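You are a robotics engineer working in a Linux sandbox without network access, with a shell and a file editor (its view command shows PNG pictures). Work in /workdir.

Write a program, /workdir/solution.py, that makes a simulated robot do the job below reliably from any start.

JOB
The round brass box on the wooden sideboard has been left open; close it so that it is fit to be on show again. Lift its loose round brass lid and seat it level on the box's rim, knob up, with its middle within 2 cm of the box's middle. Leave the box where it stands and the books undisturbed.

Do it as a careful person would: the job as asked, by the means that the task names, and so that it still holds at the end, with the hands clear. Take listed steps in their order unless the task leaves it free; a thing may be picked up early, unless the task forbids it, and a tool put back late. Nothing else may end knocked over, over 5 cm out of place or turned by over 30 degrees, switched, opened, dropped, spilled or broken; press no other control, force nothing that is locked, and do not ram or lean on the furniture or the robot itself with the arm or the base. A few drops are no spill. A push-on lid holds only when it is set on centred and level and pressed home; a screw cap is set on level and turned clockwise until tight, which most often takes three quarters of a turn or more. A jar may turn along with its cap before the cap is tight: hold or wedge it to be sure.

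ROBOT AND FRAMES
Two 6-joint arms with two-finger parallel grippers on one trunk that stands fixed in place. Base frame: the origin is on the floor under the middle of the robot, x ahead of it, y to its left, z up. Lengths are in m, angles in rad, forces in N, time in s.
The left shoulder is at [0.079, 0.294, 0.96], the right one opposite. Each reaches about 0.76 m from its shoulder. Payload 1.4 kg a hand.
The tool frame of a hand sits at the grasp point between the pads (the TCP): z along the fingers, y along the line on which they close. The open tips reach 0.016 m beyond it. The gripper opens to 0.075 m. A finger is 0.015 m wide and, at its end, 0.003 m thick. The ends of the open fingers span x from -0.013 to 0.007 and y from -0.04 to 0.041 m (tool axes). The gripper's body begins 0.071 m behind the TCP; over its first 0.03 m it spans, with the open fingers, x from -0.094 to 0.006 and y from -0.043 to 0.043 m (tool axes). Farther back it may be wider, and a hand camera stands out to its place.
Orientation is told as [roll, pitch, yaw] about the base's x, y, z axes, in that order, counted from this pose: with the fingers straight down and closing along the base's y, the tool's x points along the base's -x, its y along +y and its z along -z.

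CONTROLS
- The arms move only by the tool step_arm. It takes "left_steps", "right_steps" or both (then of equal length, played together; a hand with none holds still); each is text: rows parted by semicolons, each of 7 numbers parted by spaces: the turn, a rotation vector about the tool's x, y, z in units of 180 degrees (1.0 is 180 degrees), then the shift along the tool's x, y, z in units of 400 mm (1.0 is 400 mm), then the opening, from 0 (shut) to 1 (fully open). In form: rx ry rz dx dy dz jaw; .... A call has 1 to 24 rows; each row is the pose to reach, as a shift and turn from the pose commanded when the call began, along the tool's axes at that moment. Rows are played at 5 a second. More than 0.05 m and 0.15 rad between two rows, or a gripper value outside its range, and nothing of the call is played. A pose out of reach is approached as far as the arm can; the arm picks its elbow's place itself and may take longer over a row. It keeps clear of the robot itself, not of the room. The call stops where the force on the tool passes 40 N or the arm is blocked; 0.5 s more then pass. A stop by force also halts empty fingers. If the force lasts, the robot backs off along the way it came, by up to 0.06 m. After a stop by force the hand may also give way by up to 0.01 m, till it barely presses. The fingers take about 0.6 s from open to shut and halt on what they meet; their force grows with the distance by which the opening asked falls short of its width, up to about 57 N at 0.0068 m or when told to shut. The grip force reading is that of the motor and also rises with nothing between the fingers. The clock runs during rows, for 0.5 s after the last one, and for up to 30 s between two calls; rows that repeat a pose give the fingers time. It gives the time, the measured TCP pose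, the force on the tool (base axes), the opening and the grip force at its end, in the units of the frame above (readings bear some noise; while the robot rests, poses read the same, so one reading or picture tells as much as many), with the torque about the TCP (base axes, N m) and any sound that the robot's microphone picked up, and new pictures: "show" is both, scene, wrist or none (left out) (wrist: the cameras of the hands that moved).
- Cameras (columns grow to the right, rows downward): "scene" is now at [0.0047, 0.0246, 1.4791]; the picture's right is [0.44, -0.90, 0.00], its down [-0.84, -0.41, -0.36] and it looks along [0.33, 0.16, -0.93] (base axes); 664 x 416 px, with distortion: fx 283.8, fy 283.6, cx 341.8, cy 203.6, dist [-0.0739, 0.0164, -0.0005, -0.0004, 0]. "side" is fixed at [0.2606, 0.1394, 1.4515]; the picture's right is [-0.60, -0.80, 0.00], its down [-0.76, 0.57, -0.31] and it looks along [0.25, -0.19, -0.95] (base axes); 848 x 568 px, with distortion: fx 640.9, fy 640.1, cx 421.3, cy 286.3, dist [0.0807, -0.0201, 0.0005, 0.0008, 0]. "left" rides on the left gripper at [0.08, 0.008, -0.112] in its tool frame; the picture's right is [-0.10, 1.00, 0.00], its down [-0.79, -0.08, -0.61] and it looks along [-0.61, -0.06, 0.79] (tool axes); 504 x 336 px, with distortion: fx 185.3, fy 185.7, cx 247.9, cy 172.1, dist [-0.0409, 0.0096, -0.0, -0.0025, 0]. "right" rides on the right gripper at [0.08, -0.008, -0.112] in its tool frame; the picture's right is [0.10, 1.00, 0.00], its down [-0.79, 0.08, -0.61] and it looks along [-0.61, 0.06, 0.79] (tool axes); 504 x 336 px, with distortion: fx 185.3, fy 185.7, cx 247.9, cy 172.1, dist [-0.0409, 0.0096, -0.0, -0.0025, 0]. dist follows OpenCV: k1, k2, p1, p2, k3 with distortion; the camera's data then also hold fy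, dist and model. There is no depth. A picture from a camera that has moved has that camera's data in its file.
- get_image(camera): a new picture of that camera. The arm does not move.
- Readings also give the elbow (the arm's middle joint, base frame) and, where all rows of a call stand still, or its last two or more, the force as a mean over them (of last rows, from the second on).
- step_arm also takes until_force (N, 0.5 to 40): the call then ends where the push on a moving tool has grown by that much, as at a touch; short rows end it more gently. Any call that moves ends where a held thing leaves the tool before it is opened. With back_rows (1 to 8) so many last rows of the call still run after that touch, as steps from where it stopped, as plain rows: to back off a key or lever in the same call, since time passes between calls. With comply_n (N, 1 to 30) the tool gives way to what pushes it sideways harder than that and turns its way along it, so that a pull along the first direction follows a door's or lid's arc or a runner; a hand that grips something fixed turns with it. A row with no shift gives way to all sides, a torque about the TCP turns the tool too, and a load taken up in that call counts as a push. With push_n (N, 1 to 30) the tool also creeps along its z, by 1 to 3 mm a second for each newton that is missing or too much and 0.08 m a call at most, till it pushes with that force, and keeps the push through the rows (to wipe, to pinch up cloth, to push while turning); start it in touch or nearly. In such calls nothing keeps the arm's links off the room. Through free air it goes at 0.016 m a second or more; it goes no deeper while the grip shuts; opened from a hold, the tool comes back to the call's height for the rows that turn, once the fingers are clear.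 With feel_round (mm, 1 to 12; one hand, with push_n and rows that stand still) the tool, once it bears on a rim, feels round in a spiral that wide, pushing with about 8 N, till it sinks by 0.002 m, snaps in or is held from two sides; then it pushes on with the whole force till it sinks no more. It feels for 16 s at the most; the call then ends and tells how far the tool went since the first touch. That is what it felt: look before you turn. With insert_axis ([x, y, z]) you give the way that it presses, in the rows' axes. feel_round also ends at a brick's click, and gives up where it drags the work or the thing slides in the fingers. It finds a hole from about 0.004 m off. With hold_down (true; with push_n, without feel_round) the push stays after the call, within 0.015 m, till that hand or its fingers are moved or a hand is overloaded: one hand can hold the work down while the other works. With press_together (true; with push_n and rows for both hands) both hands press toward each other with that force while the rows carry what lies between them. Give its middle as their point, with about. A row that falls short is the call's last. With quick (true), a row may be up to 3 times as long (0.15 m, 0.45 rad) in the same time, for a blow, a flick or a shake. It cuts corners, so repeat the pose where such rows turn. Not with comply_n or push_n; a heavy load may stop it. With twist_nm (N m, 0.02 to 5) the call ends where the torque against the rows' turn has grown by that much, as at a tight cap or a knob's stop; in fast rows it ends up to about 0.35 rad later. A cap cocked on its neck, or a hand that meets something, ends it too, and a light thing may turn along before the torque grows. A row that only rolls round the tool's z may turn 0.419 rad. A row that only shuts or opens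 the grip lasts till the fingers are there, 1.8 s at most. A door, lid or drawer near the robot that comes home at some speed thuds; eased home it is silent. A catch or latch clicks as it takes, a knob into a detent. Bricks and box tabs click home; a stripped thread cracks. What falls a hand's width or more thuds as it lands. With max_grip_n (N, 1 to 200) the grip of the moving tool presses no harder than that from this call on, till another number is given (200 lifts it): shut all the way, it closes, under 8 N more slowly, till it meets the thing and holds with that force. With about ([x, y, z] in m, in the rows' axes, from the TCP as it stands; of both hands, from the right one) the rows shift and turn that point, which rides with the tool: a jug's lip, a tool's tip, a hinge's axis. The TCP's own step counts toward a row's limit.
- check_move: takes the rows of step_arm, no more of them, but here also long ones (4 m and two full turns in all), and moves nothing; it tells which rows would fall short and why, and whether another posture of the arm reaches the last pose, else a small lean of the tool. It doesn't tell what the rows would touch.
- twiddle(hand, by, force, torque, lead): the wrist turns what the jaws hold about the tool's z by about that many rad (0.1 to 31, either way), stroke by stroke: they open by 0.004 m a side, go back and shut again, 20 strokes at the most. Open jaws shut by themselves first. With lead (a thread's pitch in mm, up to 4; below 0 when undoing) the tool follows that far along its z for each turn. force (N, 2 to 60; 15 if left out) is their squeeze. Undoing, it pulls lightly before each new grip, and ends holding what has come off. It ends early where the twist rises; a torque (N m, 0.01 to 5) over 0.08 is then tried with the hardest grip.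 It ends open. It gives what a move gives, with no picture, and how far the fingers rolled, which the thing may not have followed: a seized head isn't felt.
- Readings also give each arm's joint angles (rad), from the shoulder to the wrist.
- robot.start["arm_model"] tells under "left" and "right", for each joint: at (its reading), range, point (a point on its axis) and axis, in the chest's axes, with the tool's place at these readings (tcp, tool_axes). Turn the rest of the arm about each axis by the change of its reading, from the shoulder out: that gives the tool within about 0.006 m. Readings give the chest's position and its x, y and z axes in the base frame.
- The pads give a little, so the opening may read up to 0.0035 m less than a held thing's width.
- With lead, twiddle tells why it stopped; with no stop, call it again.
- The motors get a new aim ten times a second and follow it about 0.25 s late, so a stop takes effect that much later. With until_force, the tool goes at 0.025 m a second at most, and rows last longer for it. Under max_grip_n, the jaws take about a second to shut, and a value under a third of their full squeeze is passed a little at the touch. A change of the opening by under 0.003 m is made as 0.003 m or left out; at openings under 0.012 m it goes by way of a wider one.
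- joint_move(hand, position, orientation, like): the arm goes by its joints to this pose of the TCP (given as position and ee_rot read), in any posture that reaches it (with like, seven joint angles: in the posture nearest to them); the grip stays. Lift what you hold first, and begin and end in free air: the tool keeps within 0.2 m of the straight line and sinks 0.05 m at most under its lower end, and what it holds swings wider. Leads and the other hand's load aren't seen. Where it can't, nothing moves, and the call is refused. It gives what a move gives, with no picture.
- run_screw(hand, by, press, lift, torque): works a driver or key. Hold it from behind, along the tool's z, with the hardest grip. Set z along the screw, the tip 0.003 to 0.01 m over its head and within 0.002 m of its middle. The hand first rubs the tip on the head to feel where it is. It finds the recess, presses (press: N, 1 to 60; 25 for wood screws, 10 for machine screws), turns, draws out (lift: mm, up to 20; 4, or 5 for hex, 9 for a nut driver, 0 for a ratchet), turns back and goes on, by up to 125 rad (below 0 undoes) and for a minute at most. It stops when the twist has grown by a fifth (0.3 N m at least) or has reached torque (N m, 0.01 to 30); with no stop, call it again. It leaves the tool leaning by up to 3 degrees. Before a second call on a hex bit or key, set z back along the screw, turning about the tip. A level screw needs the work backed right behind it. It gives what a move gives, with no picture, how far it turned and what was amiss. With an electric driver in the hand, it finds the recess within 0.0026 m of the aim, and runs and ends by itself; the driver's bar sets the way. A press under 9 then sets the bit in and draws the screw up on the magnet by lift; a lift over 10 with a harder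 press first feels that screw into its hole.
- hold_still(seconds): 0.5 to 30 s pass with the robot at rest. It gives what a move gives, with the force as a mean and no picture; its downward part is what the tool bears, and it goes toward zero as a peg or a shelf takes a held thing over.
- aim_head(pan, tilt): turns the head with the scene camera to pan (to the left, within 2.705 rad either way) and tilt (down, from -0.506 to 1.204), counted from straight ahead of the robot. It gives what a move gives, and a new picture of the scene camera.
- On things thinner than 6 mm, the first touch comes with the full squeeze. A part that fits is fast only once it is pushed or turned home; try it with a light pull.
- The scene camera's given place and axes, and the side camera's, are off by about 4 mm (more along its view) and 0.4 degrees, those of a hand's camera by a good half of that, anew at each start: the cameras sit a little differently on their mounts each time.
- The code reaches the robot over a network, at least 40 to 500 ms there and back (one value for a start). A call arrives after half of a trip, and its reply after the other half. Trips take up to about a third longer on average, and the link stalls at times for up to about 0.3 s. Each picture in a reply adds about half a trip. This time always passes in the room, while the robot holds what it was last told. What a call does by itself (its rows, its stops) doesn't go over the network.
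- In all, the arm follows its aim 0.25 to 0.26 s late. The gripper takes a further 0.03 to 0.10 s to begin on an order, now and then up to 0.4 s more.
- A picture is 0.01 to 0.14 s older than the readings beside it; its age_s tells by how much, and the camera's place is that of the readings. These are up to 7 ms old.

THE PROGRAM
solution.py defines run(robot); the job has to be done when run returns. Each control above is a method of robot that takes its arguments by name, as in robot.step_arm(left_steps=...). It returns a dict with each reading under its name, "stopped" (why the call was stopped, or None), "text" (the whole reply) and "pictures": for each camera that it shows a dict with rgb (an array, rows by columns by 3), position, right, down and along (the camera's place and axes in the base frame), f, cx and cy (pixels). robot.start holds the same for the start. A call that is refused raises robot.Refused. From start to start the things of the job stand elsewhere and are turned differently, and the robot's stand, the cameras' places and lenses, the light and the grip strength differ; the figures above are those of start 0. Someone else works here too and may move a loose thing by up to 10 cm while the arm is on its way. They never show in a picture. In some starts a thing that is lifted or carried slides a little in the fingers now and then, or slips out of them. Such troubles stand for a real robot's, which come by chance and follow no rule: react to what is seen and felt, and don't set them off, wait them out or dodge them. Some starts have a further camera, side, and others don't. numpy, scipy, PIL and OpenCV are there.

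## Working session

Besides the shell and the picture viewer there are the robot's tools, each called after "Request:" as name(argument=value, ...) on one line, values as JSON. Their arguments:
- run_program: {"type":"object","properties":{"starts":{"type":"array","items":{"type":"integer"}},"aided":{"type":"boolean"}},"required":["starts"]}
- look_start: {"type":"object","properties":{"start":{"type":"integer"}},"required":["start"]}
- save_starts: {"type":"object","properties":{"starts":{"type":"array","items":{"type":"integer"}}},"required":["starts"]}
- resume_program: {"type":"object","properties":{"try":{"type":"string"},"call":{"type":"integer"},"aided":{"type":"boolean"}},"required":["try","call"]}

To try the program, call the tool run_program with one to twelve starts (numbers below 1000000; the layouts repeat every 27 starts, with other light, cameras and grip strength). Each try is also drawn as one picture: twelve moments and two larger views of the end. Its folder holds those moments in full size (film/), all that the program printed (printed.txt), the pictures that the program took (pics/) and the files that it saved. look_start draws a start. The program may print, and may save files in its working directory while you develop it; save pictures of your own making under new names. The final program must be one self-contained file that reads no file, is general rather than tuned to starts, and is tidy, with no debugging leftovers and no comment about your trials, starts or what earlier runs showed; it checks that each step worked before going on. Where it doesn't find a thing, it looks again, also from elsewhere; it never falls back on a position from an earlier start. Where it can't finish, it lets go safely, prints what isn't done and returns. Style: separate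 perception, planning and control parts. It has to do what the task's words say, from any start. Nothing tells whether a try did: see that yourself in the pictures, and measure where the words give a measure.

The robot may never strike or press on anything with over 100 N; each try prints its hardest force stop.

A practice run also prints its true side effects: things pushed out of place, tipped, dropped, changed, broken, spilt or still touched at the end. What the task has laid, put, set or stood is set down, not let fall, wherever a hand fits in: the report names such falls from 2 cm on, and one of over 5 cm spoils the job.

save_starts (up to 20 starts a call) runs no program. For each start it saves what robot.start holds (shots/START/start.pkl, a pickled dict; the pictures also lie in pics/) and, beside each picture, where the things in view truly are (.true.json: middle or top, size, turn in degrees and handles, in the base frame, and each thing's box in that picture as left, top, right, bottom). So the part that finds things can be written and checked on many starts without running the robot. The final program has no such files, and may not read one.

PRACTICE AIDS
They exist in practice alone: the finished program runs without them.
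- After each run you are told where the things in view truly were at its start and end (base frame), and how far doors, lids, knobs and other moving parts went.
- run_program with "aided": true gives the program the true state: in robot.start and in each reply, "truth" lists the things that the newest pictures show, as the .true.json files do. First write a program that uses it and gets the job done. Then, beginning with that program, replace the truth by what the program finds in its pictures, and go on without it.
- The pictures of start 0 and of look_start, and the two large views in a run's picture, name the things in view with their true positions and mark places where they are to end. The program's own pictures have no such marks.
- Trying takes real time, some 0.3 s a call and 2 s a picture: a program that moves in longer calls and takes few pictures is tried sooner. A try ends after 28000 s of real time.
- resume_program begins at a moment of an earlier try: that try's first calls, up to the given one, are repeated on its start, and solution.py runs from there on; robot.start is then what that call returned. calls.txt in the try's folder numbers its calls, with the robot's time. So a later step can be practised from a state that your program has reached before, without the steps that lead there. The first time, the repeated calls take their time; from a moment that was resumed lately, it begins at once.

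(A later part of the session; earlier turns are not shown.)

View /workdir/m_side.png

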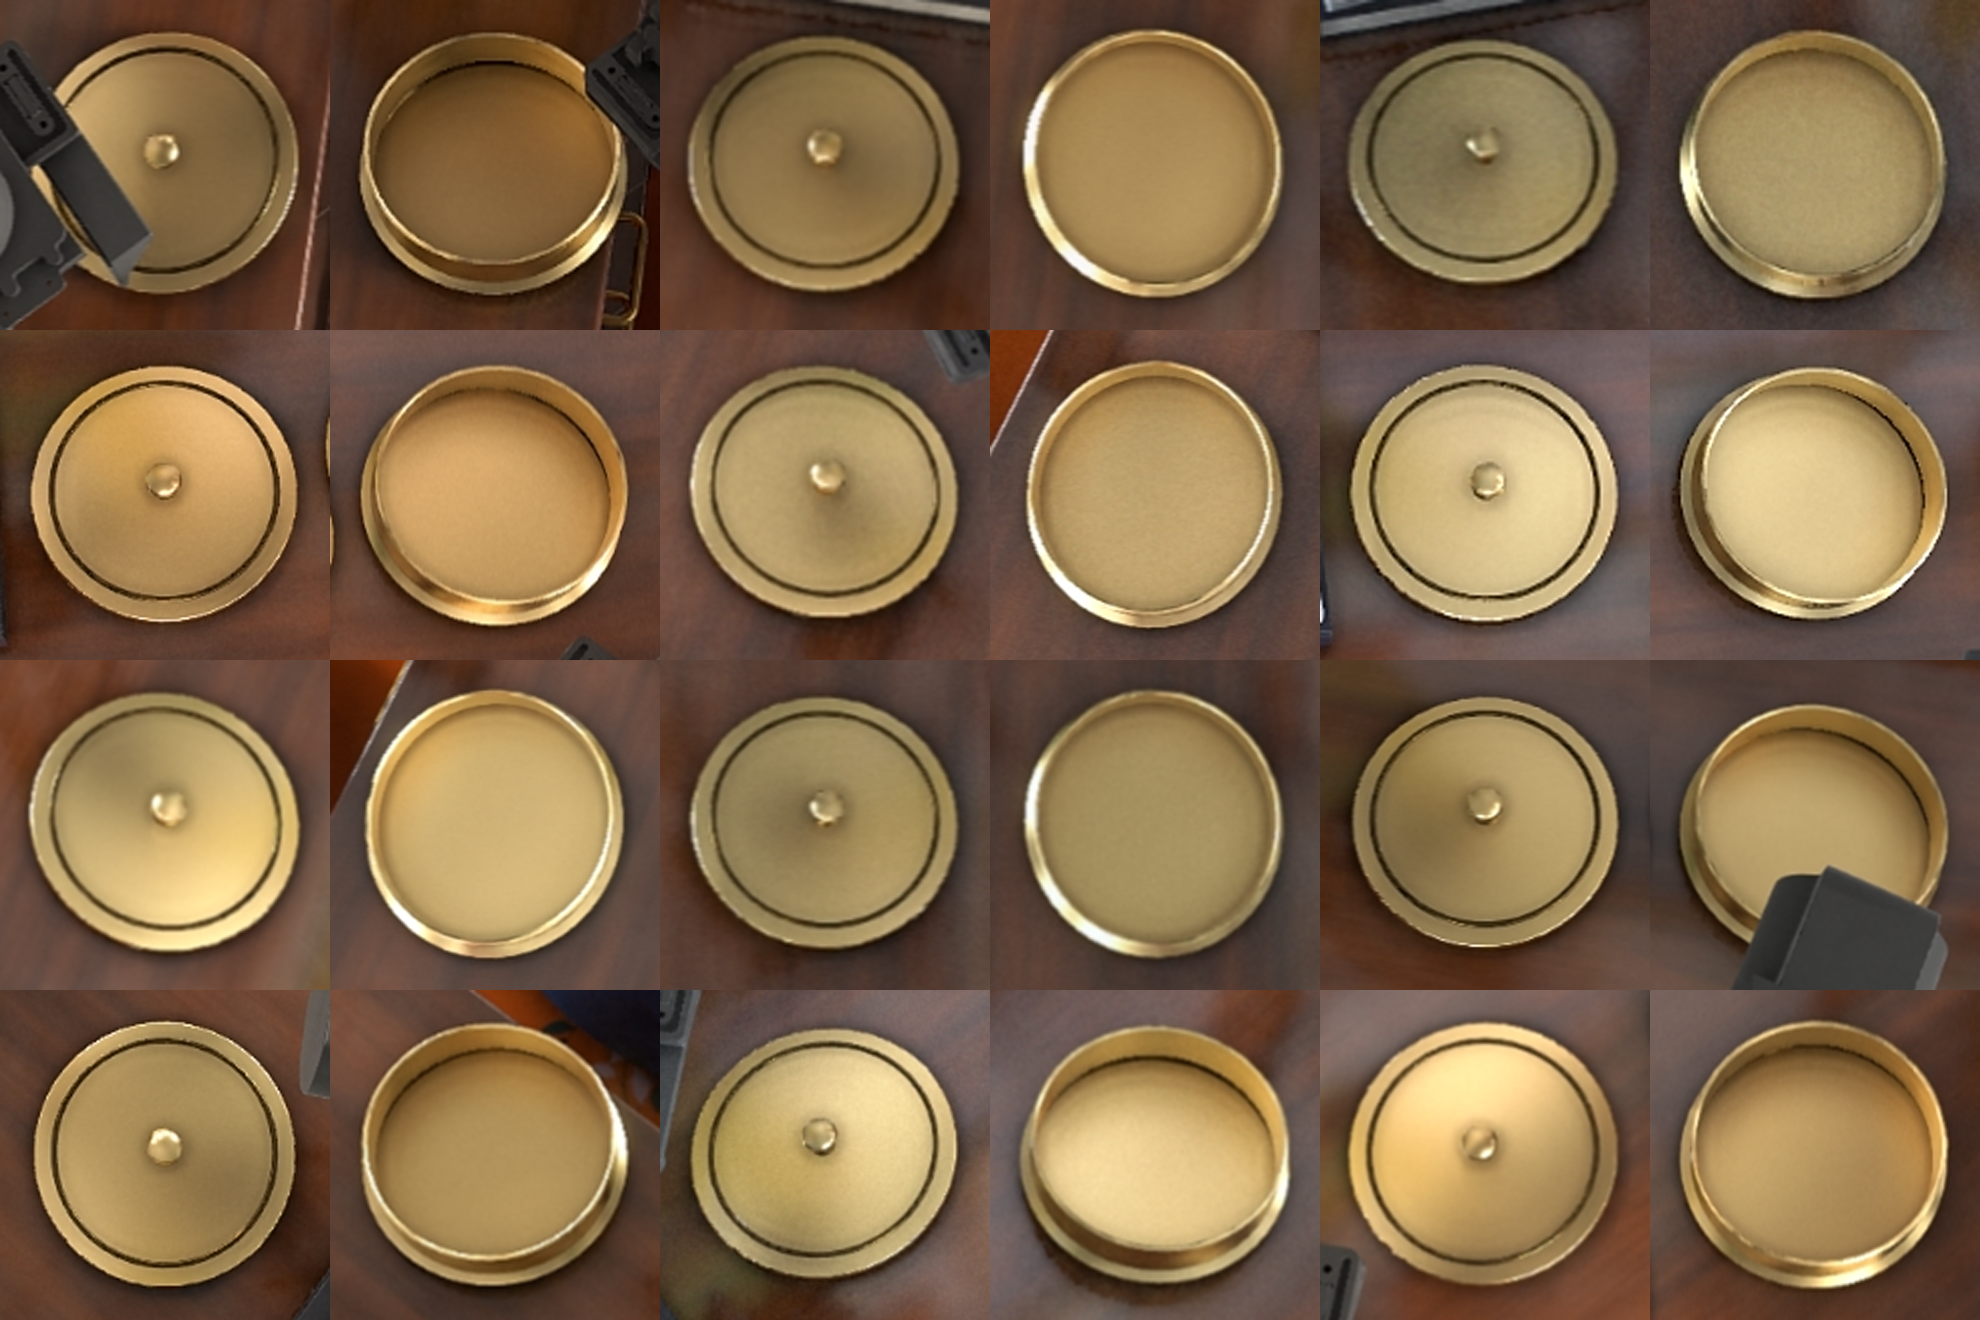

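View /workdir/m_left.png

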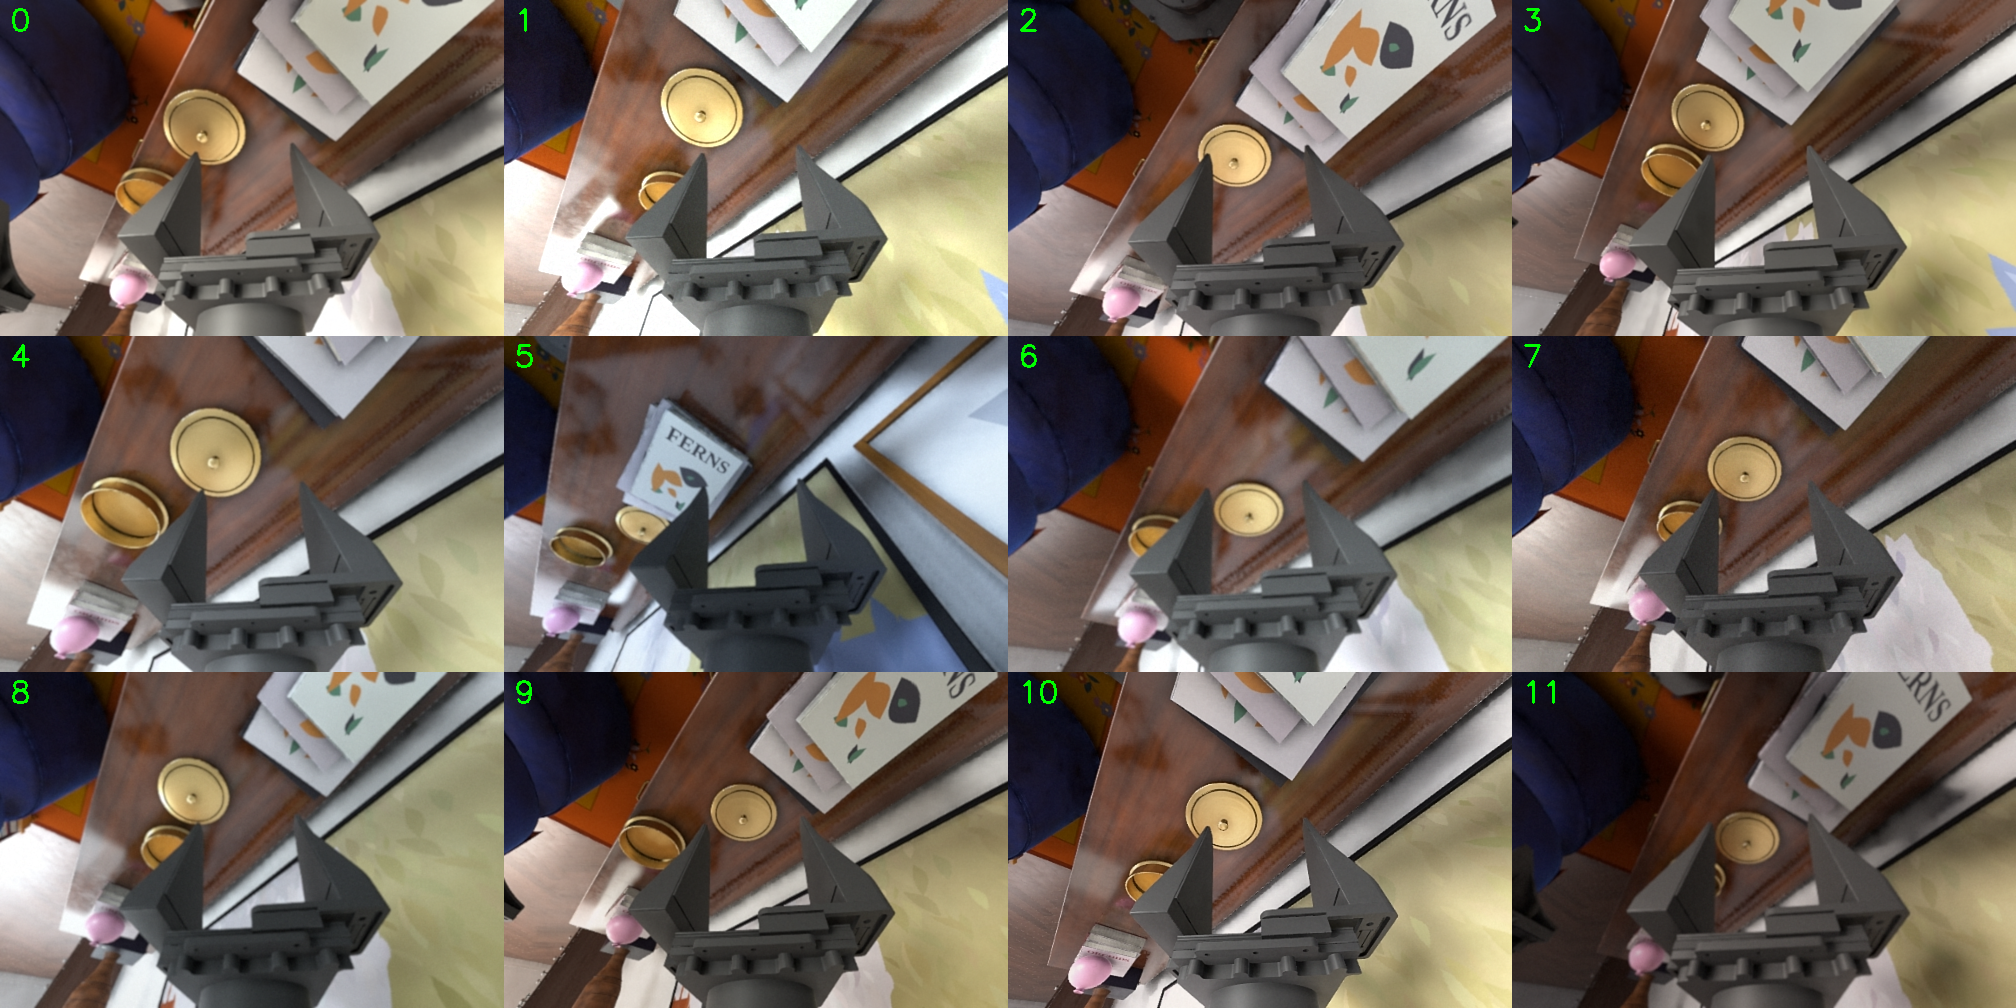

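```bash
cd /workdir; mkdir -p dev; cat > dev/kin.py <<'EOF'
import numpy as np
from scipy.spatial.transform import Rotation as Rot
R0=np.diag([-1.,1,-1])
def rot_from_rpy(rpy): return Rot.from_euler('xyz',rpy).as_matrix()@R0
def rpy_from_rot(R): return Rot.from_matrix(R@R0).as_euler('xyz')
class Arm:
    def __init__(s,start,side):
        m=start['arm_model'][side]
        s.at=np.array(m['at']);s.rng=np.array(m['range']);s.pt=np.array(m['point']);s.ax=np.array(m['axis'])
        s.tcp=np.array(m['tcp']);s.T=np.array(m['tool_axes']).T
        s.c=np.array(start['chest position']);s.C=np.array(start['chest axes']).T
    def fk(s,q,full=False):
        R=np.eye(3);t=np.zeros(3);P=[];A=[]
        for i in range(7):
            P.append(R@s.pt[i]+t);A.append(R@s.ax[i])
            if not s.ax[i].any(): continue
            Ri=Rot.from_rotvec(s.ax[i]/np.linalg.norm(s.ax[i])*(q[i]-s.at[i])).as_matrix()
            t=R@(s.pt[i]-Ri@s.pt[i])+t;R=R@Ri
        p=s.C@(R@s.tcp+t)+s.c;Rt=s.C@R@s.T
        if full: return p,Rt,np.array(P)@s.C.T+s.c,np.array(A)@s.C.T
        return p,Rt
    def ik(s,p,R,q0=None,n=100):
        q=np.array(s.at if q0 is None else q0,float)
        for _ in range(n):
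            pp,RR,P,A=s.fk(q,True)
            e=np.r_[p-pp,0.3*Rot.from_matrix(R@RR.T).as_rotvec()]
            if np.linalg.norm(e)<1e-4: break
            J=np.vstack([np.cross(A,pp-P).T,0.3*A.T])
            dq=J.T@np.linalg.solve(J@J.T+1e-4*np.eye(6),e)
            dq*=min(1,0.3/np.abs(dq).max())
            q=np.clip(q+dq,s.rng[:,0],s.rng[:,1])
        return q,np.linalg.norm(e)
EOF
cat > dev/reach.py <<'EOF'
import pickle,json,glob,sys
sys.path.insert(0,'dev')
from kin import *
s=pickle.load(open('shots/0/start.pkl','rb'))
arms={h:Arm(s,h) for h in ['left','right']}
a=arms['right']
for q3 in [0.035,0.3,0.6,1.0,1.44]:
    q=a.at.copy();q[3]=q3
    p,R,P,A=a.fk(q,True);print(q3,np.linalg.norm(P[4]-P[1]),np.linalg.norm(P[3]-P[1]),np.linalg.norm(P[4]-P[3]),np.linalg.norm(p-P[4]))
def mintilt(h,p,Lmax):
    b=np.array([0.06,0.3 if h=='left' else -0.3]);r=np.linalg.norm(p[:2]-b)-0.02;dz=p[2]-0.96
    for t in range(0,80):
        th=np.radians(t)
        w=np.array([r-0.2406*np.sin(th)+0.044*np.cos(th),dz+0.2406*np.cos(th)+0.044*np.sin(th)])
        if np.linalg.norm(w)<Lmax: return t
    return 99
for i in range(27):
    T={}
    for f in glob.glob(f'shots/{i}/pics/*.true.json'):
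        for t in json.load(open(f))['things']: T[t['name']]=t
    l=np.r_[T['brass lid']['centre'][:2],0.59];b=np.r_[T['round brass box']['centre'][:2],0.63]
    print(i,l[:2],b[:2],'L',[mintilt('left',p,0.51) for p in (l,b)],'R',[mintilt('right',p,0.51) for p in (l,b)],'d',round(np.linalg.norm((l-b)[:2]),3), T['Stone book']['yaw'])
EOF
python3 dev/reach.py
```

```text
0.035 0.5135769582780491 0.26402947082381234 0.25225806394205913 0.2442458436368546
0.3 0.5160559943026418 0.26402947082381234 0.25225806525741695 0.24424584261696078
0.6 0.50795451272131 0.26402947082381234 0.25225806658701155 0.24424584118470932
1.0 0.47948595330975746 0.26402947082381234 0.25225806735437456 0.24424583964783306
1.44 0.42617465241464847 0.26402947082381234 0.25225806644151144 0.24424583942582523
0 [0.462 0.09 ] [ 0.622 -0.093] L [0, 60] R [22, 30] d 0.243 -45.0
1 [0.419 0.264] [0.652 0.124] L [0, 35] R [59, 99] d 0.272 -45.0
2 [0.47  0.166] [ 0.694 -0.035] L [0, 99] R [39, 61] d 0.301 -45.0
3 [0.505 0.131] [0.643 0.002] L [2, 46] R [38, 47] d 0.189 -45.0
4 [0.496 0.189] [ 0.608 -0.027] L [0, 41] R [52, 33] d 0.243 -45.0
5 [0.591 0.195] [ 0.651 -0.05 ] L [17, 61] R [99, 42] d 0.252 -45.0
6 [0.649 0.156] [ 0.711 -0.078] L [34, 99] R [99, 61] d 0.242 -45.0
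7 [0.544 0.122] [ 0.687 -0.055] L [11, 99] R [46, 54] d 0.228 -45.0
8 [0.523 0.175] [0.682 0.067] L [3, 50] R [56, 99] d 0.192 -45.0
9 [0.572 0.148] [ 0.653 -0.114] L [16, 99] R [99, 36] d 0.274 -45.0
10 [0.518 0.25 ] [0.693 0.031] L [0, 61] R [99, 99] d 0.28 -45.0
11 [0.576 0.146] [ 0.687 -0.034] L [17, 99] R [99, 57] d 0.211 -45.0
12 [0.471 0.165] [ 0.605 -0.069] L [0, 48] R [39, 28] d 0.27 -45.0
13 [0.429 0.078] [ 0.7   -0.085] L [0, 99] R [14, 54] d 0.316 -45.0
14 [0.615 0.214] [ 0.686 -0.047] L [22, 99] R [99, 54] d 0.27 -45.0
15 [0.488 0.206] [ 0.569 -0.056] L [0, 36] R [56, 21] d 0.274 -45.0
16 [0.54  0.105] [ 0.67  -0.102] L [12, 99] R [41, 42] d 0.244 -45.0
17 [0.576 0.235] [ 0.598 -0.024] L [12, 38] R [99, 31] d 0.26 -45.0
18 [0.525 0.112] [ 0.652 -0.072] L [8, 99] R [39, 40] d 0.224 -45.0
19 [0.728 0.176] [ 0.658 -0.116] L [99, 99] R [99, 37] d 0.3 -45.0
20 [0.416 0.213] [0.587 0.086] L [0, 22] R [40, 46] d 0.213 -45.0
21 [0.361 0.205] [0.572 0.006] L [0, 27] R [29, 29] d 0.29 -45.0
22 [0.507 0.266] [0.584 0.041] L [0, 26] R [99, 37] d 0.238 -45.0
23 [0.602 0.104] [ 0.709 -0.081] L [26, 99] R [66, 59] d 0.214 -45.0
24 [0.433 0.348] [0.537 0.12 ] L [0, 8] R [99, 40] d 0.251 -45.0
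25 [0.556 0.154] [ 0.709 -0.029] L [11, 99] R [62, 99] d 0.239 -45.0
26 [0.554 0.232] [ 0.626 -0.02 ] L [7, 45] R [99, 39] d 0.262 -45.0
```

```bash
cd /workdir; cat > dev/base.py <<'EOF'
import numpy as np, cv2, pickle
from scipy.spatial.transform import Rotation as Rot
R0=np.diag([-1.,1,-1])
def rot_from_rpy(rpy): return Rot.from_euler('xyz',rpy).as_matrix()@R0
def rpy_from_rot(R): return Rot.from_matrix(R@R0).as_euler('xyz')
BASE={'left':np.array([0.06,0.3]),'right':np.array([0.06,-0.3])}
def tilted(h,p,th):
    d=np.array(p[:2])-BASE[h];yaw=np.arctan2(d[1],d[0])
    return Rot.from_euler('yz',[-np.radians(th),yaw]).as_matrix()@R0
class Bot:
    def __init__(s,robot):
        s.r=robot;s.s=robot.start;s.jaw={h:1. for h in BASE};s.log=[]
    def pose(s,h): return np.array(s.s[h+'_position']),rot_from_rpy(s.s[h+'_ee_rot'])
    def rec(s,r,tag):
        if 'left_position' in r: s.s=r
        s.log.append((tag,r))
    def rows(s,h,p,R,step=0.03,rstep=0.1,jaw=None,hold=1):
        p0,Ra=s.pose(h)
        if jaw is not None: s.jaw[h]=jaw
        d=Ra.T@(p-p0);w=Rot.from_matrix(Ra.T@R).as_rotvec()
        n=int(max(1,np.ceil(np.linalg.norm(d)/step),np.ceil(np.linalg.norm(w)/rstep)))
        n=min(n,24-hold)
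        f=list(np.arange(1,n+1)/n)+[1]*hold
        return ';'.join(' '.join('%.5f'%v for v in [*(w*a/np.pi),*(d*a/0.4),s.jaw[h]]) for a in f)
    def move(s,h,p,R,step=0.03,rstep=0.1,jaw=None,hold=1,tag='',**k):
        p=np.array(p,float)
        r=s.r.step_arm(**{h+'_steps':s.rows(h,p,R,step,rstep,jaw,hold)},**k);s.rec(r,tag)
        q,Q=s.pose(h)
        print(tag,h,'t',r['time'],'tgt',p.round(4),'err mm',((q-p)*1e3).round(1),'deg',np.degrees(Rot.from_matrix(Q@R.T).as_rotvec()).round(1),'F',r[h+'_ft_force'],'w',r[h+'_grip_width'],r[h+'_finger_force'],'q',r[h+'_joint angles'],r['stopped'])
        return r
    def img(s,c,tag=''):
        r=s.r.get_image(camera=c);s.rec(r,tag);return r
    def truth(s,name):
        for tag,r in reversed([('',s.r.start)]+s.log):
            for t in r.get('truth',[]) or []:
                if t['name']==name: return t
    def save(s): pickle.dump(s.log,open('log.pkl','wb'))
EOF
cat > dev/e1.py <<'EOF'
def run(robot):
    b=Bot(robot)
    print(robot.start.keys())
    print(robot.start['truth'])
    lid=np.array(b.truth('brass lid')['centre']);box=np.array(b.truth('round brass box')['centre'])
    h='right'
    b.move('left',[0.3,0.33,0.85],tilted('left',[0.3,0.33],0))
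    R=tilted(h,lid,45)
    k=np.r_[lid[:2],0.591]
    rad=np.r_[(lid[:2]-BASE[h])/np.linalg.norm(lid[:2]-BASE[h]),0]
    r=b.move(h,k-0.1*rad+[0,0,0.14],R,show='both',tag='a');print(r['text'])
    b.move(h,k-0.06*rad+[0,0,0.08],R,show='wrist',tag='b')
    b.move(h,k-0.06*rad+[0,0,0.04],R,show='wrist',tag='c')
    b.move(h,k-0.10*rad+[0,0,0.0],R,show='wrist',tag='d',step=0.01)
    b.move(h,k-0.13*rad+[0,0,-0.01],R,show='wrist',tag='e',step=0.01)
    b.move(h,k-0.10*rad+[0,0,0.04],R,tag='f',step=0.01)
    b.move(h,k+[0,0,0.04],R,show='both',tag='g',step=0.01)
    r=b.img('side');print(r.keys(),r['text'])
    r=robot.check_move(right_steps=b.rows(h,k+0.2*rad,R));print(r)
    b.save()
EOF
cat dev/base.py dev/e1.py > solution.py
```

```text
(no output)
```

Request:
run_program(starts=[0], aided=true)

```text
start 0: the program ran to its end; ended at 19 s after 10 calls; force stops 0; side effects: brass box lid was dragged, not carried; picture: runs/003_start0/film.png
truly, at the start (base frame, m): brass lid middle [0.462, 0.09, 0.58], turned 147.0 degrees; round brass box middle [0.622, -0.093, 0.582], turned 154.0 degrees; Paper book middle [0.282, 0.348, 0.626], turned -48.0 degrees; Ferns book middle [0.278, 0.373, 0.651], turned -43.0 degrees; Quiet Rooms book middle [0.317, 0.341, 0.601], turned -39.0 degrees; Stone book middle [0.331, 0.341, 0.574], turned -45.0 degrees; far top sideboard drawer middle [0.401, 0.249, 0.426], slid to 0.0 (shut 0.0, open 0.3)
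truly, at the end (base frame, m): brass lid middle [0.515, 0.066, 0.58], turned 151.0 degrees; round brass box middle [0.622, -0.093, 0.582], turned 154.0 degrees; Ferns book middle [0.278, 0.373, 0.651], turned -43.0 degrees; Paper book middle [0.282, 0.348, 0.626], turned -48.0 degrees; Quiet Rooms book middle [0.317, 0.341, 0.601], turned -39.0 degrees; Stone book middle [0.331, 0.341, 0.574], turned -45.0 degrees; far top sideboard drawer middle [0.401, 0.249, 0.426], slid to 0.0 (shut 0.0, open 0.3); near top sideboard drawer middle [0.673, -0.023, 0.426], slid to 0.0 (shut 0.0, open 0.3); far middle sideboard drawer middle [0.401, 0.249, 0.27], slid to 0.0 (shut 0.0, open 0.3); near middle sideboard drawer middle [0.673, -0.023, 0.27], slid to 0.0 (shut 0.0, open 0.3)
truly, parts that move: far top sideboard drawer slides from 0 (shut) to 300 (open) mm: 0 at the start, 0 to 0 on the way, 0 at the end; near top sideboard drawer slides from 0 (shut) to 300 (open) mm: 0 at the start, 0 to 0 on the way, 0 at the end; far middle sideboard drawer slides from 0 (shut) to 300 (open) mm: 0 at the start, 0 to 0 on the way, 0 at the end; near middle sideboard drawer slides from 0 (shut) to 300 (open) mm: 0 at the start, 0 to 0 on the way, 0 at the end
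 2.0] w 0.0749 0.0 q [0.771, 1.286, 0.0, 2.025, -0.949, 1.571, 0.0] None
f right t 14.7 tgt [0.3902 0.0204 0.631 ] err mm [ -6.5  -7.7 -10.1] deg [-0.7  0.8  0. ] F [0.8, -0.4, -3.3] w 0.0749 0.0 q [0.768, 1.138, 0.0, 2.023, -0.785, 1.567, -0.003] None
g right t 18.0 tgt [0.462 0.09  0.631] err mm [ 6.6  4.9 14.2] deg [ 1.2 -1.2  0.2] F [-2.7, -3.4, 3.1] w 0.0749 0.1 q [0.768, 1.251, 0.0, 1.48, -0.405, 1.567, -0.003] None
dict_keys(['stopped', 'text', 'taken', 'truth', 'pictures']) taken
{'stopped': None, 'text': 'right hand would fall short: row 4, 5, 6, 7, 8 (row 4: the arm is stretched; short by 0.022 m and 0.0 rad; no clear posture reaches the last pose from here)', 'right hand would fall short': 'row 4, 5, 6, 7, 8 (row 4: the arm is stretched; short by 0.022 m and 0.0 rad; no clear posture reaches the last pose from here)', 'truth': [{'name': 'brass lid', 'centre': [0.515, 0.066, 0.58], 'size': [0.166, 0.166, 0.041], 'yaw': 151.0, 'tilt': 0, 'foot_top_z': [0.56, 0.601]}, {'name': 'round brass box', 'centre': [0.622, -0.093, 0.582], 'size': [0.172, 0.168, 0.045], 'yaw': 154.0, 'tilt': 0, 'foot_top_z': [0.56, 0.605]}, {'name': 'Ferns book', 'centre': [0.278, 0.373, 0.651], 'size': [0.2, 0.15, 0.026], 'yaw': -43.0, 'tilt': 0, 'foot_top_z': [0.638, 0.664]}, {'name': 'Paper book', 'centre': [0.282, 0.348, 0.626], 'size': [0.23, 0.17, 0.024], 'yaw': -48.0, 'tilt': 0, 'foot_top_z': [0.614, 0.638]}, {'name': 'Quiet Rooms book', 'centre': [0.317, 0.341, 0.601], 'size': [0.26, 0.21, 0.026], 'yaw': -39.0, 'tilt': 0, 'foot_top_z': [0.588, 0.614]}, {'name': 'Stone book', 'centre': [0.331, 0.341, 0.574], 'size': [0.27, 0.22, 0.028], 'yaw': -45.0, 'tilt': 0, 'foot_top_z': [0.56, 0.588]}, {'name': 'far top sideboard drawer', 'centre': [0.401, 0.249, 0.426], 'handles': [[0.268, 0.116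, 0.466]], 'moves': 'slides', 'axis': [-0.71, -0.71, 0.0], 'now': 0.0, 'shut_open': [0.0, 0.3]}, {'name': 'near top sideboard drawer', 'centre': [0.673, -0.023, 0.426], 'handles': [[0.541, -0.156, 0.466]], 'moves': 'slides', 'axis': [-0.71, -0.71, 0.0], 'now': 0.0, 'shut_open': [0.0, 0.3]}, {'name': 'far middle sideboard drawer', 'centre': [0.401, 0.249, 0.27], 'handles': [[0.268, 0.116, 0.31]], 'moves': 'slides', 'axis': [-0.71, -0.71, 0.0], 'now': 0.0, 'shut_open': [0.0, 0.3]}, {'name': 'near middle sideboard drawer', 'centre': [0.673, -0.023, 0.27], 'handles': [[0.541, -0.156, 0.31]], 'moves': 'slides', 'axis': [-0.71, -0.71, 0.0], 'now': 0.0, 'shut_open': [0.0, 0.3]}], 'pictures': {}}
```

```bash
cd /workdir; ls runs/003_start0 runs/003_start0/*/; cat runs/003_start0/calls.txt | cut -c1-200; sed -n '3,100p' runs/003_start0/printed.txt | cut -c1-400
```

```text
runs/003_start0:
calls.txt
film
film.png
log.pkl
pics
printed.txt
solution.py

runs/003_start0/film/:
00_0s.png
01_0s.png
02_5s.png
03_5s.png
04_5s.png
05_10s.png
06_10s.png
07_18s.png
08_18s.png
09_18s.png
10_19s.png
11_19s.png

runs/003_start0/pics/:
000_left.json
000_left.png
000_right.json
000_right.png
000_scene.json
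000_scene.png
000_side.json
000_side.png
002_right.json
002_right.png
002_scene.json
002_scene.png
003_right.json
003_right.png
004_right.json
004_right.png
005_right.json
005_right.png
007_right.json
007_right.png
009_right.json
009_right.png
009_scene.json
009_scene.png
010_side.json
010_side.png
1 2.1 s step_arm
2 5.2 s step_arm
3 6.9 s step_arm
4 8.3 s step_arm
5 10.5 s step_arm
6 12.5 s step_arm
7 14.7 s step_arm
8 18.0 s step_arm
9 18.4 s get_image
10 18.7 s check_move
 left t 2.1 tgt [0.3  0.33 0.85] err mm [ 1.1 -1.2 -1.5] deg [0.3 0.2 0.2] F [5.4, -0.6, -1.2] w 0.0749 0.1 q [-0.117, 0.195, 0.0, 2.157, 0.789, 1.576, 0.01] None
a right t 5.2 tgt [0.3902 0.0204 0.731 ] err mm [ 1.6 -0.3  4.7] deg [ 0.3  0.  -0.5] F [-0.5, -1.6, 3.4] w 0.0749 0.0 q [0.766, 0.737, 0.0, 2.131, -0.513, 1.571, 0.007] None
time: 5.2
left_position: [0.3009, 0.3288, 0.8485]
left_ee_rot: [0.006, 0.002, 0.127]
left_ft_force: [2.8, -0.1, -0.1]
left_moment: [0.03, 0.0, 0.02]
left_grip_width: 0.0749
left_finger_force: 0.0
left_joint angles: [-0.117, 0.197, 0.0, 2.159, 0.789, 1.576, 0.01]
left_elbow: [0.131, 0.308, 1.2191]
right_position: [0.3918, 0.0201, 0.7357]
right_ee_rot: [0.007, -0.789, 0.757]
right_ft_force: [-0.5, -1.6, 3.4]
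right_moment: [-0.03, 0.06, -0.01]
right_grip_width: 0.0749
right_finger_force: 0.0
right_joint angles: [0.766, 0.737, 0.0, 2.131, -0.513, 1.571, 0.007]
right_elbow: [0.2021, -0.1631, 1.156]
right joints allow a turn about the tool's z of: [2.094, -2.094]
chest position: [0.0001, 0.0001, 0.9601]
chest axes: [[1.0, 0.0, 0.0], [0.0, 1.0, 0.0], [0.0, 0.0, 1.0]]
head pan, tilt: [0.452, 1.201]
b right t 6.9 tgt [0.4189 0.0482 0.671 ] err mm [0.1 0.8 1.1] deg [ 0.  -0.3 -0. ] F [-1.6, -1.8, 3.7] w 0.0749 0.1 q [0.771, 1.025, 0.0, 1.881, -0.552, 1.573, 0.0] None
c right t 8.3 tgt [0.4189 0.0482 0.631 ] err mm [-1.5 -0.4 -1.6] deg [-0.5  0.3  0.3] F [-0.4, -0.5, 1.2] w 0.0749 0.1 q [0.771, 1.168, 0.0, 1.81, -0.611, 1.571, -0.003] None
d right t 10.5 tgt [0.3902 0.0204 0.591 ] err mm [3.6 3.6 0.6] deg [ 0.4 -0.6 -0. ] F [0.3, 1.2, 2.1] w 0.0749 0.1 q [0.771, 1.272, 0.0, 1.904, -0.834, 1.573, -0.002] None
e right t 12.5 tgt [ 3.687e-01 -5.000e-04  5.810e-01] err mm [-1.5 -0.5 -0.5] deg [-0.3  0.3  0.2] F [0.6, 1.2, 2.0] w 0.0749 0.0 q [0.771, 1.286, 0.0, 2.025, -0.949, 1.571, 0.0] None
f right t 14.7 tgt [0.3902 0.0204 0.631 ] err mm [ -6.5  -7.7 -10.1] deg [-0.7  0.8  0. ] F [0.8, -0.4, -3.3] w 0.0749 0.0 q [0.768, 1.138, 0.0, 2.023, -0.785, 1.567, -0.003] None
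g right t 18.0 tgt [0.462 0.09  0.631] err mm [ 6.6  4.9 14.2] deg [ 1.2 -1.2  0.2] F [-2.7, -3.4, 3.1] w 0.0749 0.1 q [0.768, 1.251, 0.0, 1.48, -0.405, 1.567, -0.003] None
dict_keys(['stopped', 'text', 'taken', 'truth', 'pictures']) taken
{'stopped': None, 'text': 'right hand would fall short: row 4, 5, 6, 7, 8 (row 4: the arm is stretched; short by 0.022 m and 0.0 rad; no clear posture reaches the last pose from here)', 'right hand would fall short': 'row 4, 5, 6, 7, 8 (row 4: the arm is stretched; short by 0.022 m and 0.0 rad; no clear posture reaches the last pose from here)', 'truth': [{'name': 'brass lid', 'centre': [0.515, 0.
```

View /workdir/runs/003_start0/film.png

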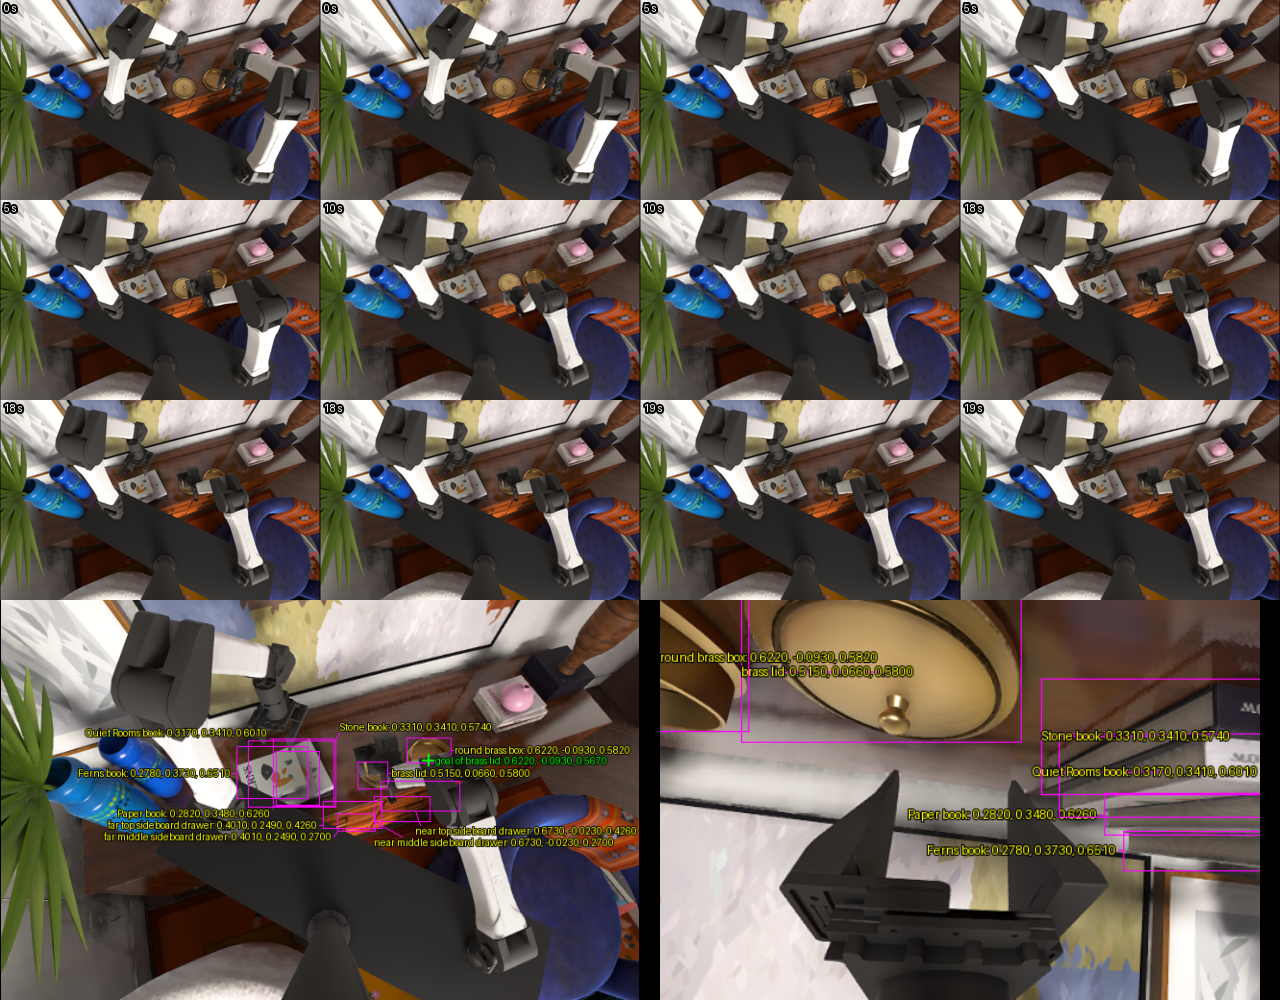

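```bash
cd /workdir; python3 -c "
import cv2,numpy as np,pickle
ims=[cv2.rotate(cv2.imread(f'runs/003_start0/pics/{i:03d}_right.png'),cv2.ROTATE_180) for i in [2,3,4,5,7,9]]
ims=[cv2.resize(im,None,fx=1.3,fy=1.3,interpolation=cv2.INTER_CUBIC) for im in ims]
cv2.imwrite('m.png',np.vstack([np.hstack(ims[:3]),np.hstack(ims[3:])]))
for tag,r in pickle.load(open('runs/003_start0/log.pkl','rb')):
    print(tag,[(t['centre']) for t in r.get('truth',[]) if t['name']=='brass lid'])
"
```

```text
 [[0.462, 0.09, 0.58]]
a [[0.462, 0.09, 0.58]]
b [[0.462, 0.09, 0.58]]
c [[0.515, 0.066, 0.58]]
d [[0.515, 0.066, 0.58]]
e [[0.515, 0.066, 0.58]]
f [[0.515, 0.066, 0.58]]
g [[0.515, 0.066, 0.58]]
 [[0.515, 0.066, 0.58]]
```

View /workdir/m.png

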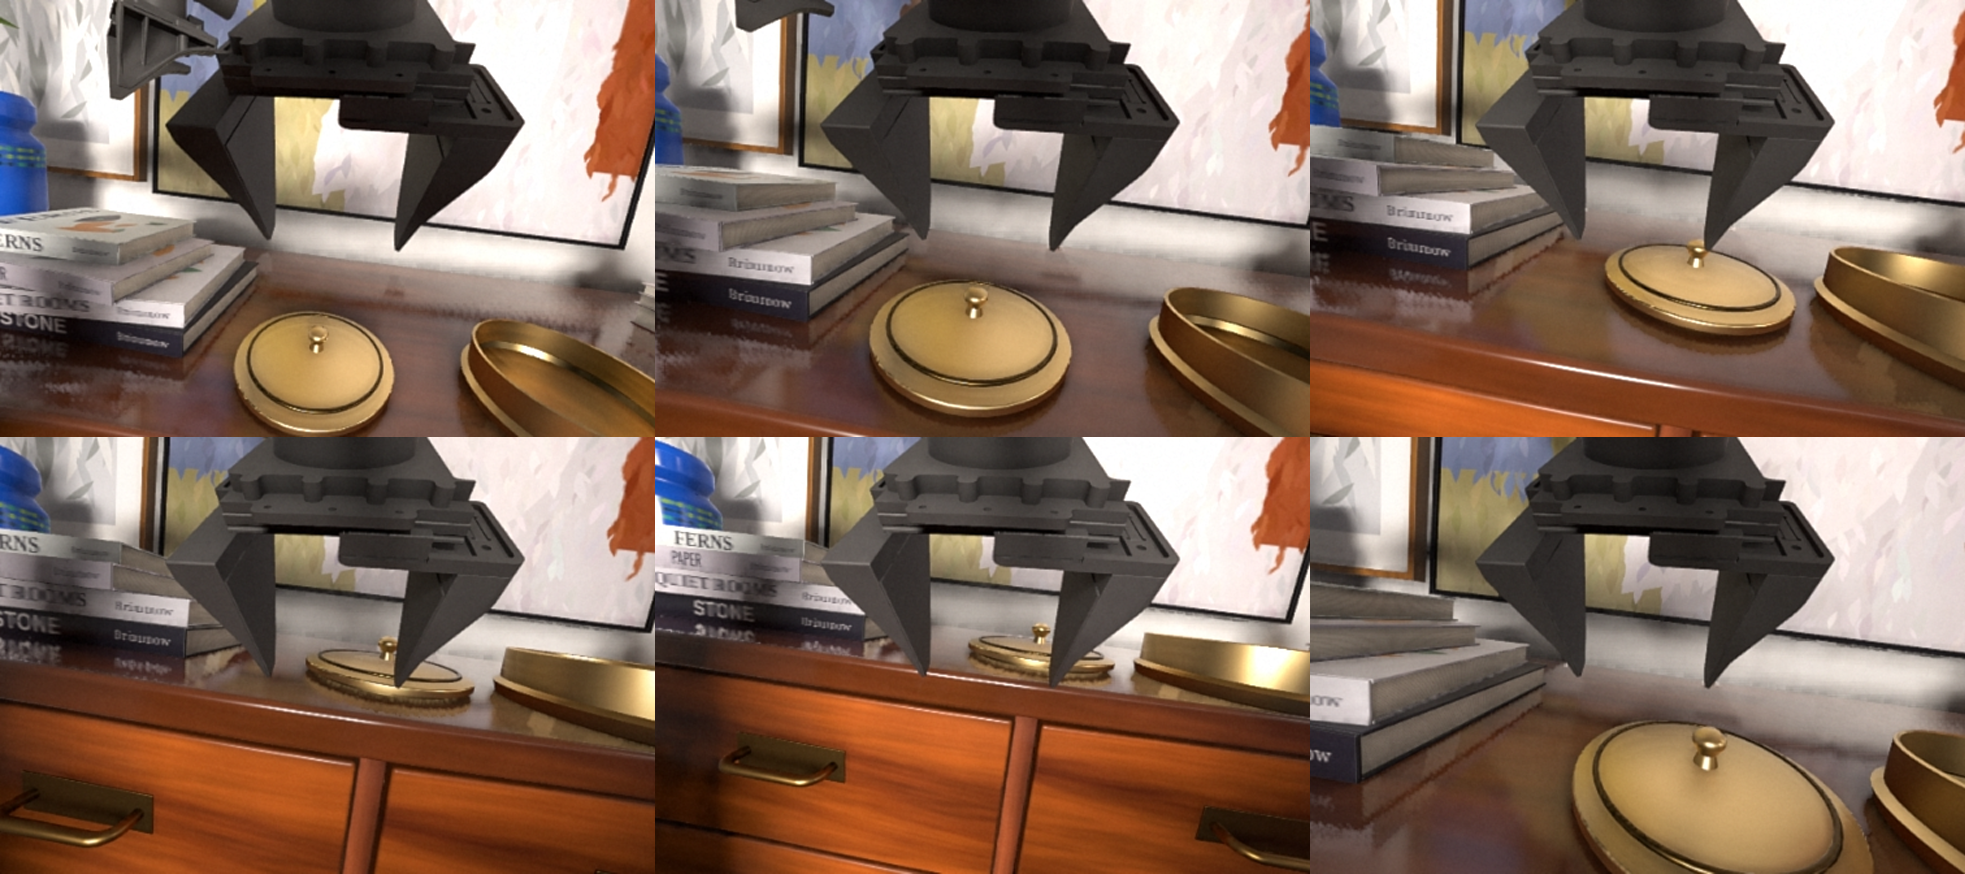

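```bash
cd /workdir; cat > dev/e2.py <<'EOF'
def run(robot):
    b=Bot(robot)
    lid=np.array(b.truth('brass lid')['centre']);box=np.array(b.truth('round brass box')['centre'])
    h='left'
    th=30
    for it in range(2):
        lid=np.array(b.truth('brass lid')['centre'])
        R=tilted(h,lid,th);k=np.r_[lid[:2],0.593]
        rad=np.r_[(lid[:2]-BASE[h])/np.linalg.norm(lid[:2]-BASE[h]),0]
        b.move(h,k-0.03*rad+[0,0,0.08],R,show='wrist',tag='a')
        b.move(h,k-0.02*rad+[0,0,0.04],R,show='wrist',tag='b')
        if np.linalg.norm(np.array(b.truth('brass lid')['centre'])-lid)<0.005: break
    b.move(h,k+[0,0,0.015],R,show='wrist',tag='c',step=0.01)
    b.move(h,k,R,show='wrist',tag='d',step=0.005)
    p,Q=b.pose(h)
    b.move(h,p,Q,jaw=0,hold=5,show='wrist',tag='grip',max_grip_n=30)
    print(b.truth('brass lid'))
    b.move(h,p+[0,0,0.03],Q,show='wrist',tag='lift',step=0.005)
    print(b.truth('brass lid'))
    b.move(h,p+[0,0,0.12],Q,show='wrist',tag='lift',step=0.01)
    print(b.truth('brass lid'))
    r=robot.hold_still(seconds=1);print(r['left_ft_force'],r['left_moment'])
    g='right'
    lid=np.array(b.truth('brass lid')['centre'])
    rad=np.r_[(lid[:2]-BASE[g])/np.linalg.norm(lid[:2]-BASE[g]),0]
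    b.move(g,lid-0.16*rad+[0,0,0.06],tilted(g,lid,30),show='wrist',tag='look')
    b.move(g,lid-0.13*rad+[0,0,0.0],tilted(g,lid,35),show='wrist',tag='look')
    b.move(g,lid-0.12*rad+[0,0,-0.045],tilted(g,lid,35),show='wrist',tag='look')
    b.move(g,lid-0.12*rad+[0,0,-0.07],tilted(g,lid,45),show='both',tag='look')
    b.save()
EOF
cat dev/base.py dev/e2.py > solution.py
```

```text
(no output)
```

Request:
run_program(starts=[21], aided=true)

```text
start 21: the program ran to its end; ended at 24 s after 12 calls; force stops 2, the hardest at 43 N; side effects: none; picture: runs/004_start21/film.png
truly, at the start (base frame, m): brass lid middle [0.361, 0.205, 0.58], turned -49.0 degrees; round brass box middle [0.572, 0.006, 0.582], turned -105.0 degrees; Quiet Rooms book middle [0.219, 0.438, 0.601], turned -39.0 degrees; Paper book middle [0.184, 0.445, 0.626], turned -48.0 degrees; Ferns book middle [0.18, 0.47, 0.651], turned -43.0 degrees; Stone book middle [0.233, 0.438, 0.574], turned -45.0 degrees; far top sideboard drawer middle [0.366, 0.285, 0.426], slid to 0.0 (shut 0.0, open 0.3); near top sideboard drawer middle [0.638, 0.012, 0.426], slid to 0.0 (shut 0.0, open 0.3)
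truly, at the end (base frame, m): brass lid middle [0.352, 0.208, 0.58], turned -48.0 degrees; round brass box middle [0.572, 0.006, 0.582], turned -105.0 degrees; far top sideboard drawer middle [0.366, 0.285, 0.426], slid to 0.0 (shut 0.0, open 0.3); Stone book middle [0.233, 0.438, 0.574], turned -45.0 degrees; Quiet Rooms book middle [0.219, 0.438, 0.601], turned -39.0 degrees; Paper book middle [0.184, 0.445, 0.626], turned -48.0 degrees; Ferns book middle [0.18, 0.47, 0.651], turned -43.0 degrees; far middle sideboard drawer middle [0.366, 0.285, 0.27], slid to 0.0 (shut 0.0, open 0.3); near top sideboard drawer middle [0.638, 0.012, 0.426], slid to 0.0 (shut 0.0, open 0.3); near middle sideboard drawer middle [0.638, 0.012, 0.27], slid to 0.0 (shut 0.0, open 0.3)
truly, parts that move: far top sideboard drawer slides from 0 (shut) to 300 (open) mm: 0 at the start, 0 to 0 on the way, 0 at the end; near top sideboard drawer slides from 0 (shut) to 300 (open) mm: 0 at the start, 0 to 0 on the way, 0 at the end; far middle sideboard drawer slides from 0 (shut) to 300 (open) mm: 0 at the start, 0 to 0 on the way, 0 at the end; near middle sideboard drawer slides from 0 (shut) to 300 (open) mm: 0 at the start, 0 to 0 on the way, 0 at the end
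.946, 0.0, 2.522, -0.843, 1.571, 0.002] None
c left t 5.3 tgt [0.361 0.205 0.608] err mm [ 3.9 -2.   2.7] deg [-0.1 -0.7 -0.1] F [-1.7, 0.0, 2.8] w 0.0749 0.0 q [0.309, 1.049, 0.0, 2.388, -0.829, 1.573, 0.0] None
d left t 7.0 tgt [0.361 0.205 0.593] err mm [-3.   1.3 -0.7] deg [ 0.3  0.5 -0. ] F [-0.6, -0.6, 4.4] w 0.0749 0.0 q [0.305, 1.124, 0.0, 2.358, -0.853, 1.573, -0.002] None
grip left t 10.9 tgt [0.358  0.2063 0.5923] err mm [ 0.1  0.5 -0.1] deg [ 0.  -0.  -0.2] F [-0.8, -0.7, 1.9] w 0.0203 29.2 q [0.304, 1.124, 0.0, 2.358, -0.855, 1.571, -0.005] None
{'name': 'brass lid', 'centre': [0.361, 0.205, 0.58], 'size': [0.166, 0.166, 0.041], 'yaw': -49.0, 'tilt': 0, 'foot_top_z': [0.56, 0.601]}
lift left t 13.3 tgt [0.358  0.2063 0.6223] err mm [-6.9  3.1 -9.4] deg [ 0.4  1.2 -0.1] F [0.5, -0.2, -5.5] w 0.0203 29.8 q [0.304, 1.025, 0.0, 2.416, -0.789, 1.571, -0.005] None
{'name': 'brass lid', 'centre': [0.353, 0.208, 0.6], 'size': [0.166, 0.166, 0.041], 'yaw': -49.0, 'tilt': 1, 'foot_top_z': [0.577, 0.623]}
lift left t 14.7 tgt [0.358  0.2063 0.7123] err mm [  1.4  -0.1 -65. ] deg [-0.2 -0.2  0.1] F [1.8, -0.9, -0.7] w 0.0 30.1 q [0.304, 0.871, 0.0, 2.466, -0.712, 1.571, -0.002] stopped in row 4 (left hand): the held thing left the tool; the commanded pose is now the measured one
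{'name': 'brass lid', 'centre': [0.352, 0.208, 0.58], 'size': [0.166, 0.166, 0.041], 'yaw': -48.0, 'tilt': 0, 'foot_top_z': [0.56, 0.601]}
[0.0, 0.1, 0.3] [0.02, 0.04, 0.01]
look right t 19.7 tgt [0.2723 0.0693 0.64  ] err mm [3.8 2.6 5.3] deg [ 0.5 -0.4 -0.7] F [0.4, -0.1, 1.0] w 0.0749 0.0 q [1.045, 0.995, 0.0, 1.96, -0.349, 1.576, 0.007] None
look right t 21.2 tgt [0.2872 0.0953 0.58  ] err mm [-1.7 -7.4 -2.9] deg [-0.4  0.1 -0.1] F [-3.4, -3.5, 6.2] w 0.0749 0.0 q [1.045, 1.262, 0.0, 1.81, -0.536, 1.571, -0.003] None
look right t 22.6 tgt [0.2922 0.104  0.535 ] err mm [ -5.4 -13.   17.6] deg [-5.3  0.4 -1.5] F [-0.9, 1.1, -0.3] w 0.0749 0.0 q [1.065, 1.353, 0.0, 1.658, -0.394, 1.627, 0.014] stopped in row 3 (right hand): the force on the tool passed its limit at 40 N (the readings are from after the stop); the commanded pose is now the measured one
look right t 23.9 tgt [0.2922 0.104  0.51  ] err mm [-4.4 -8.5 42.9] deg [-10.6   3.3  -1.8] F [-0.5, -0.6, 0.4] w 0.0749 0.1 q [1.07, 1.36, 0.0, 1.7, -0.513, 1.635, 0.014] stopped in row 3 (right hand): the force on the tool passed its limit at 43 N (the readings are from after the stop); the commanded pose is now the measured one
```

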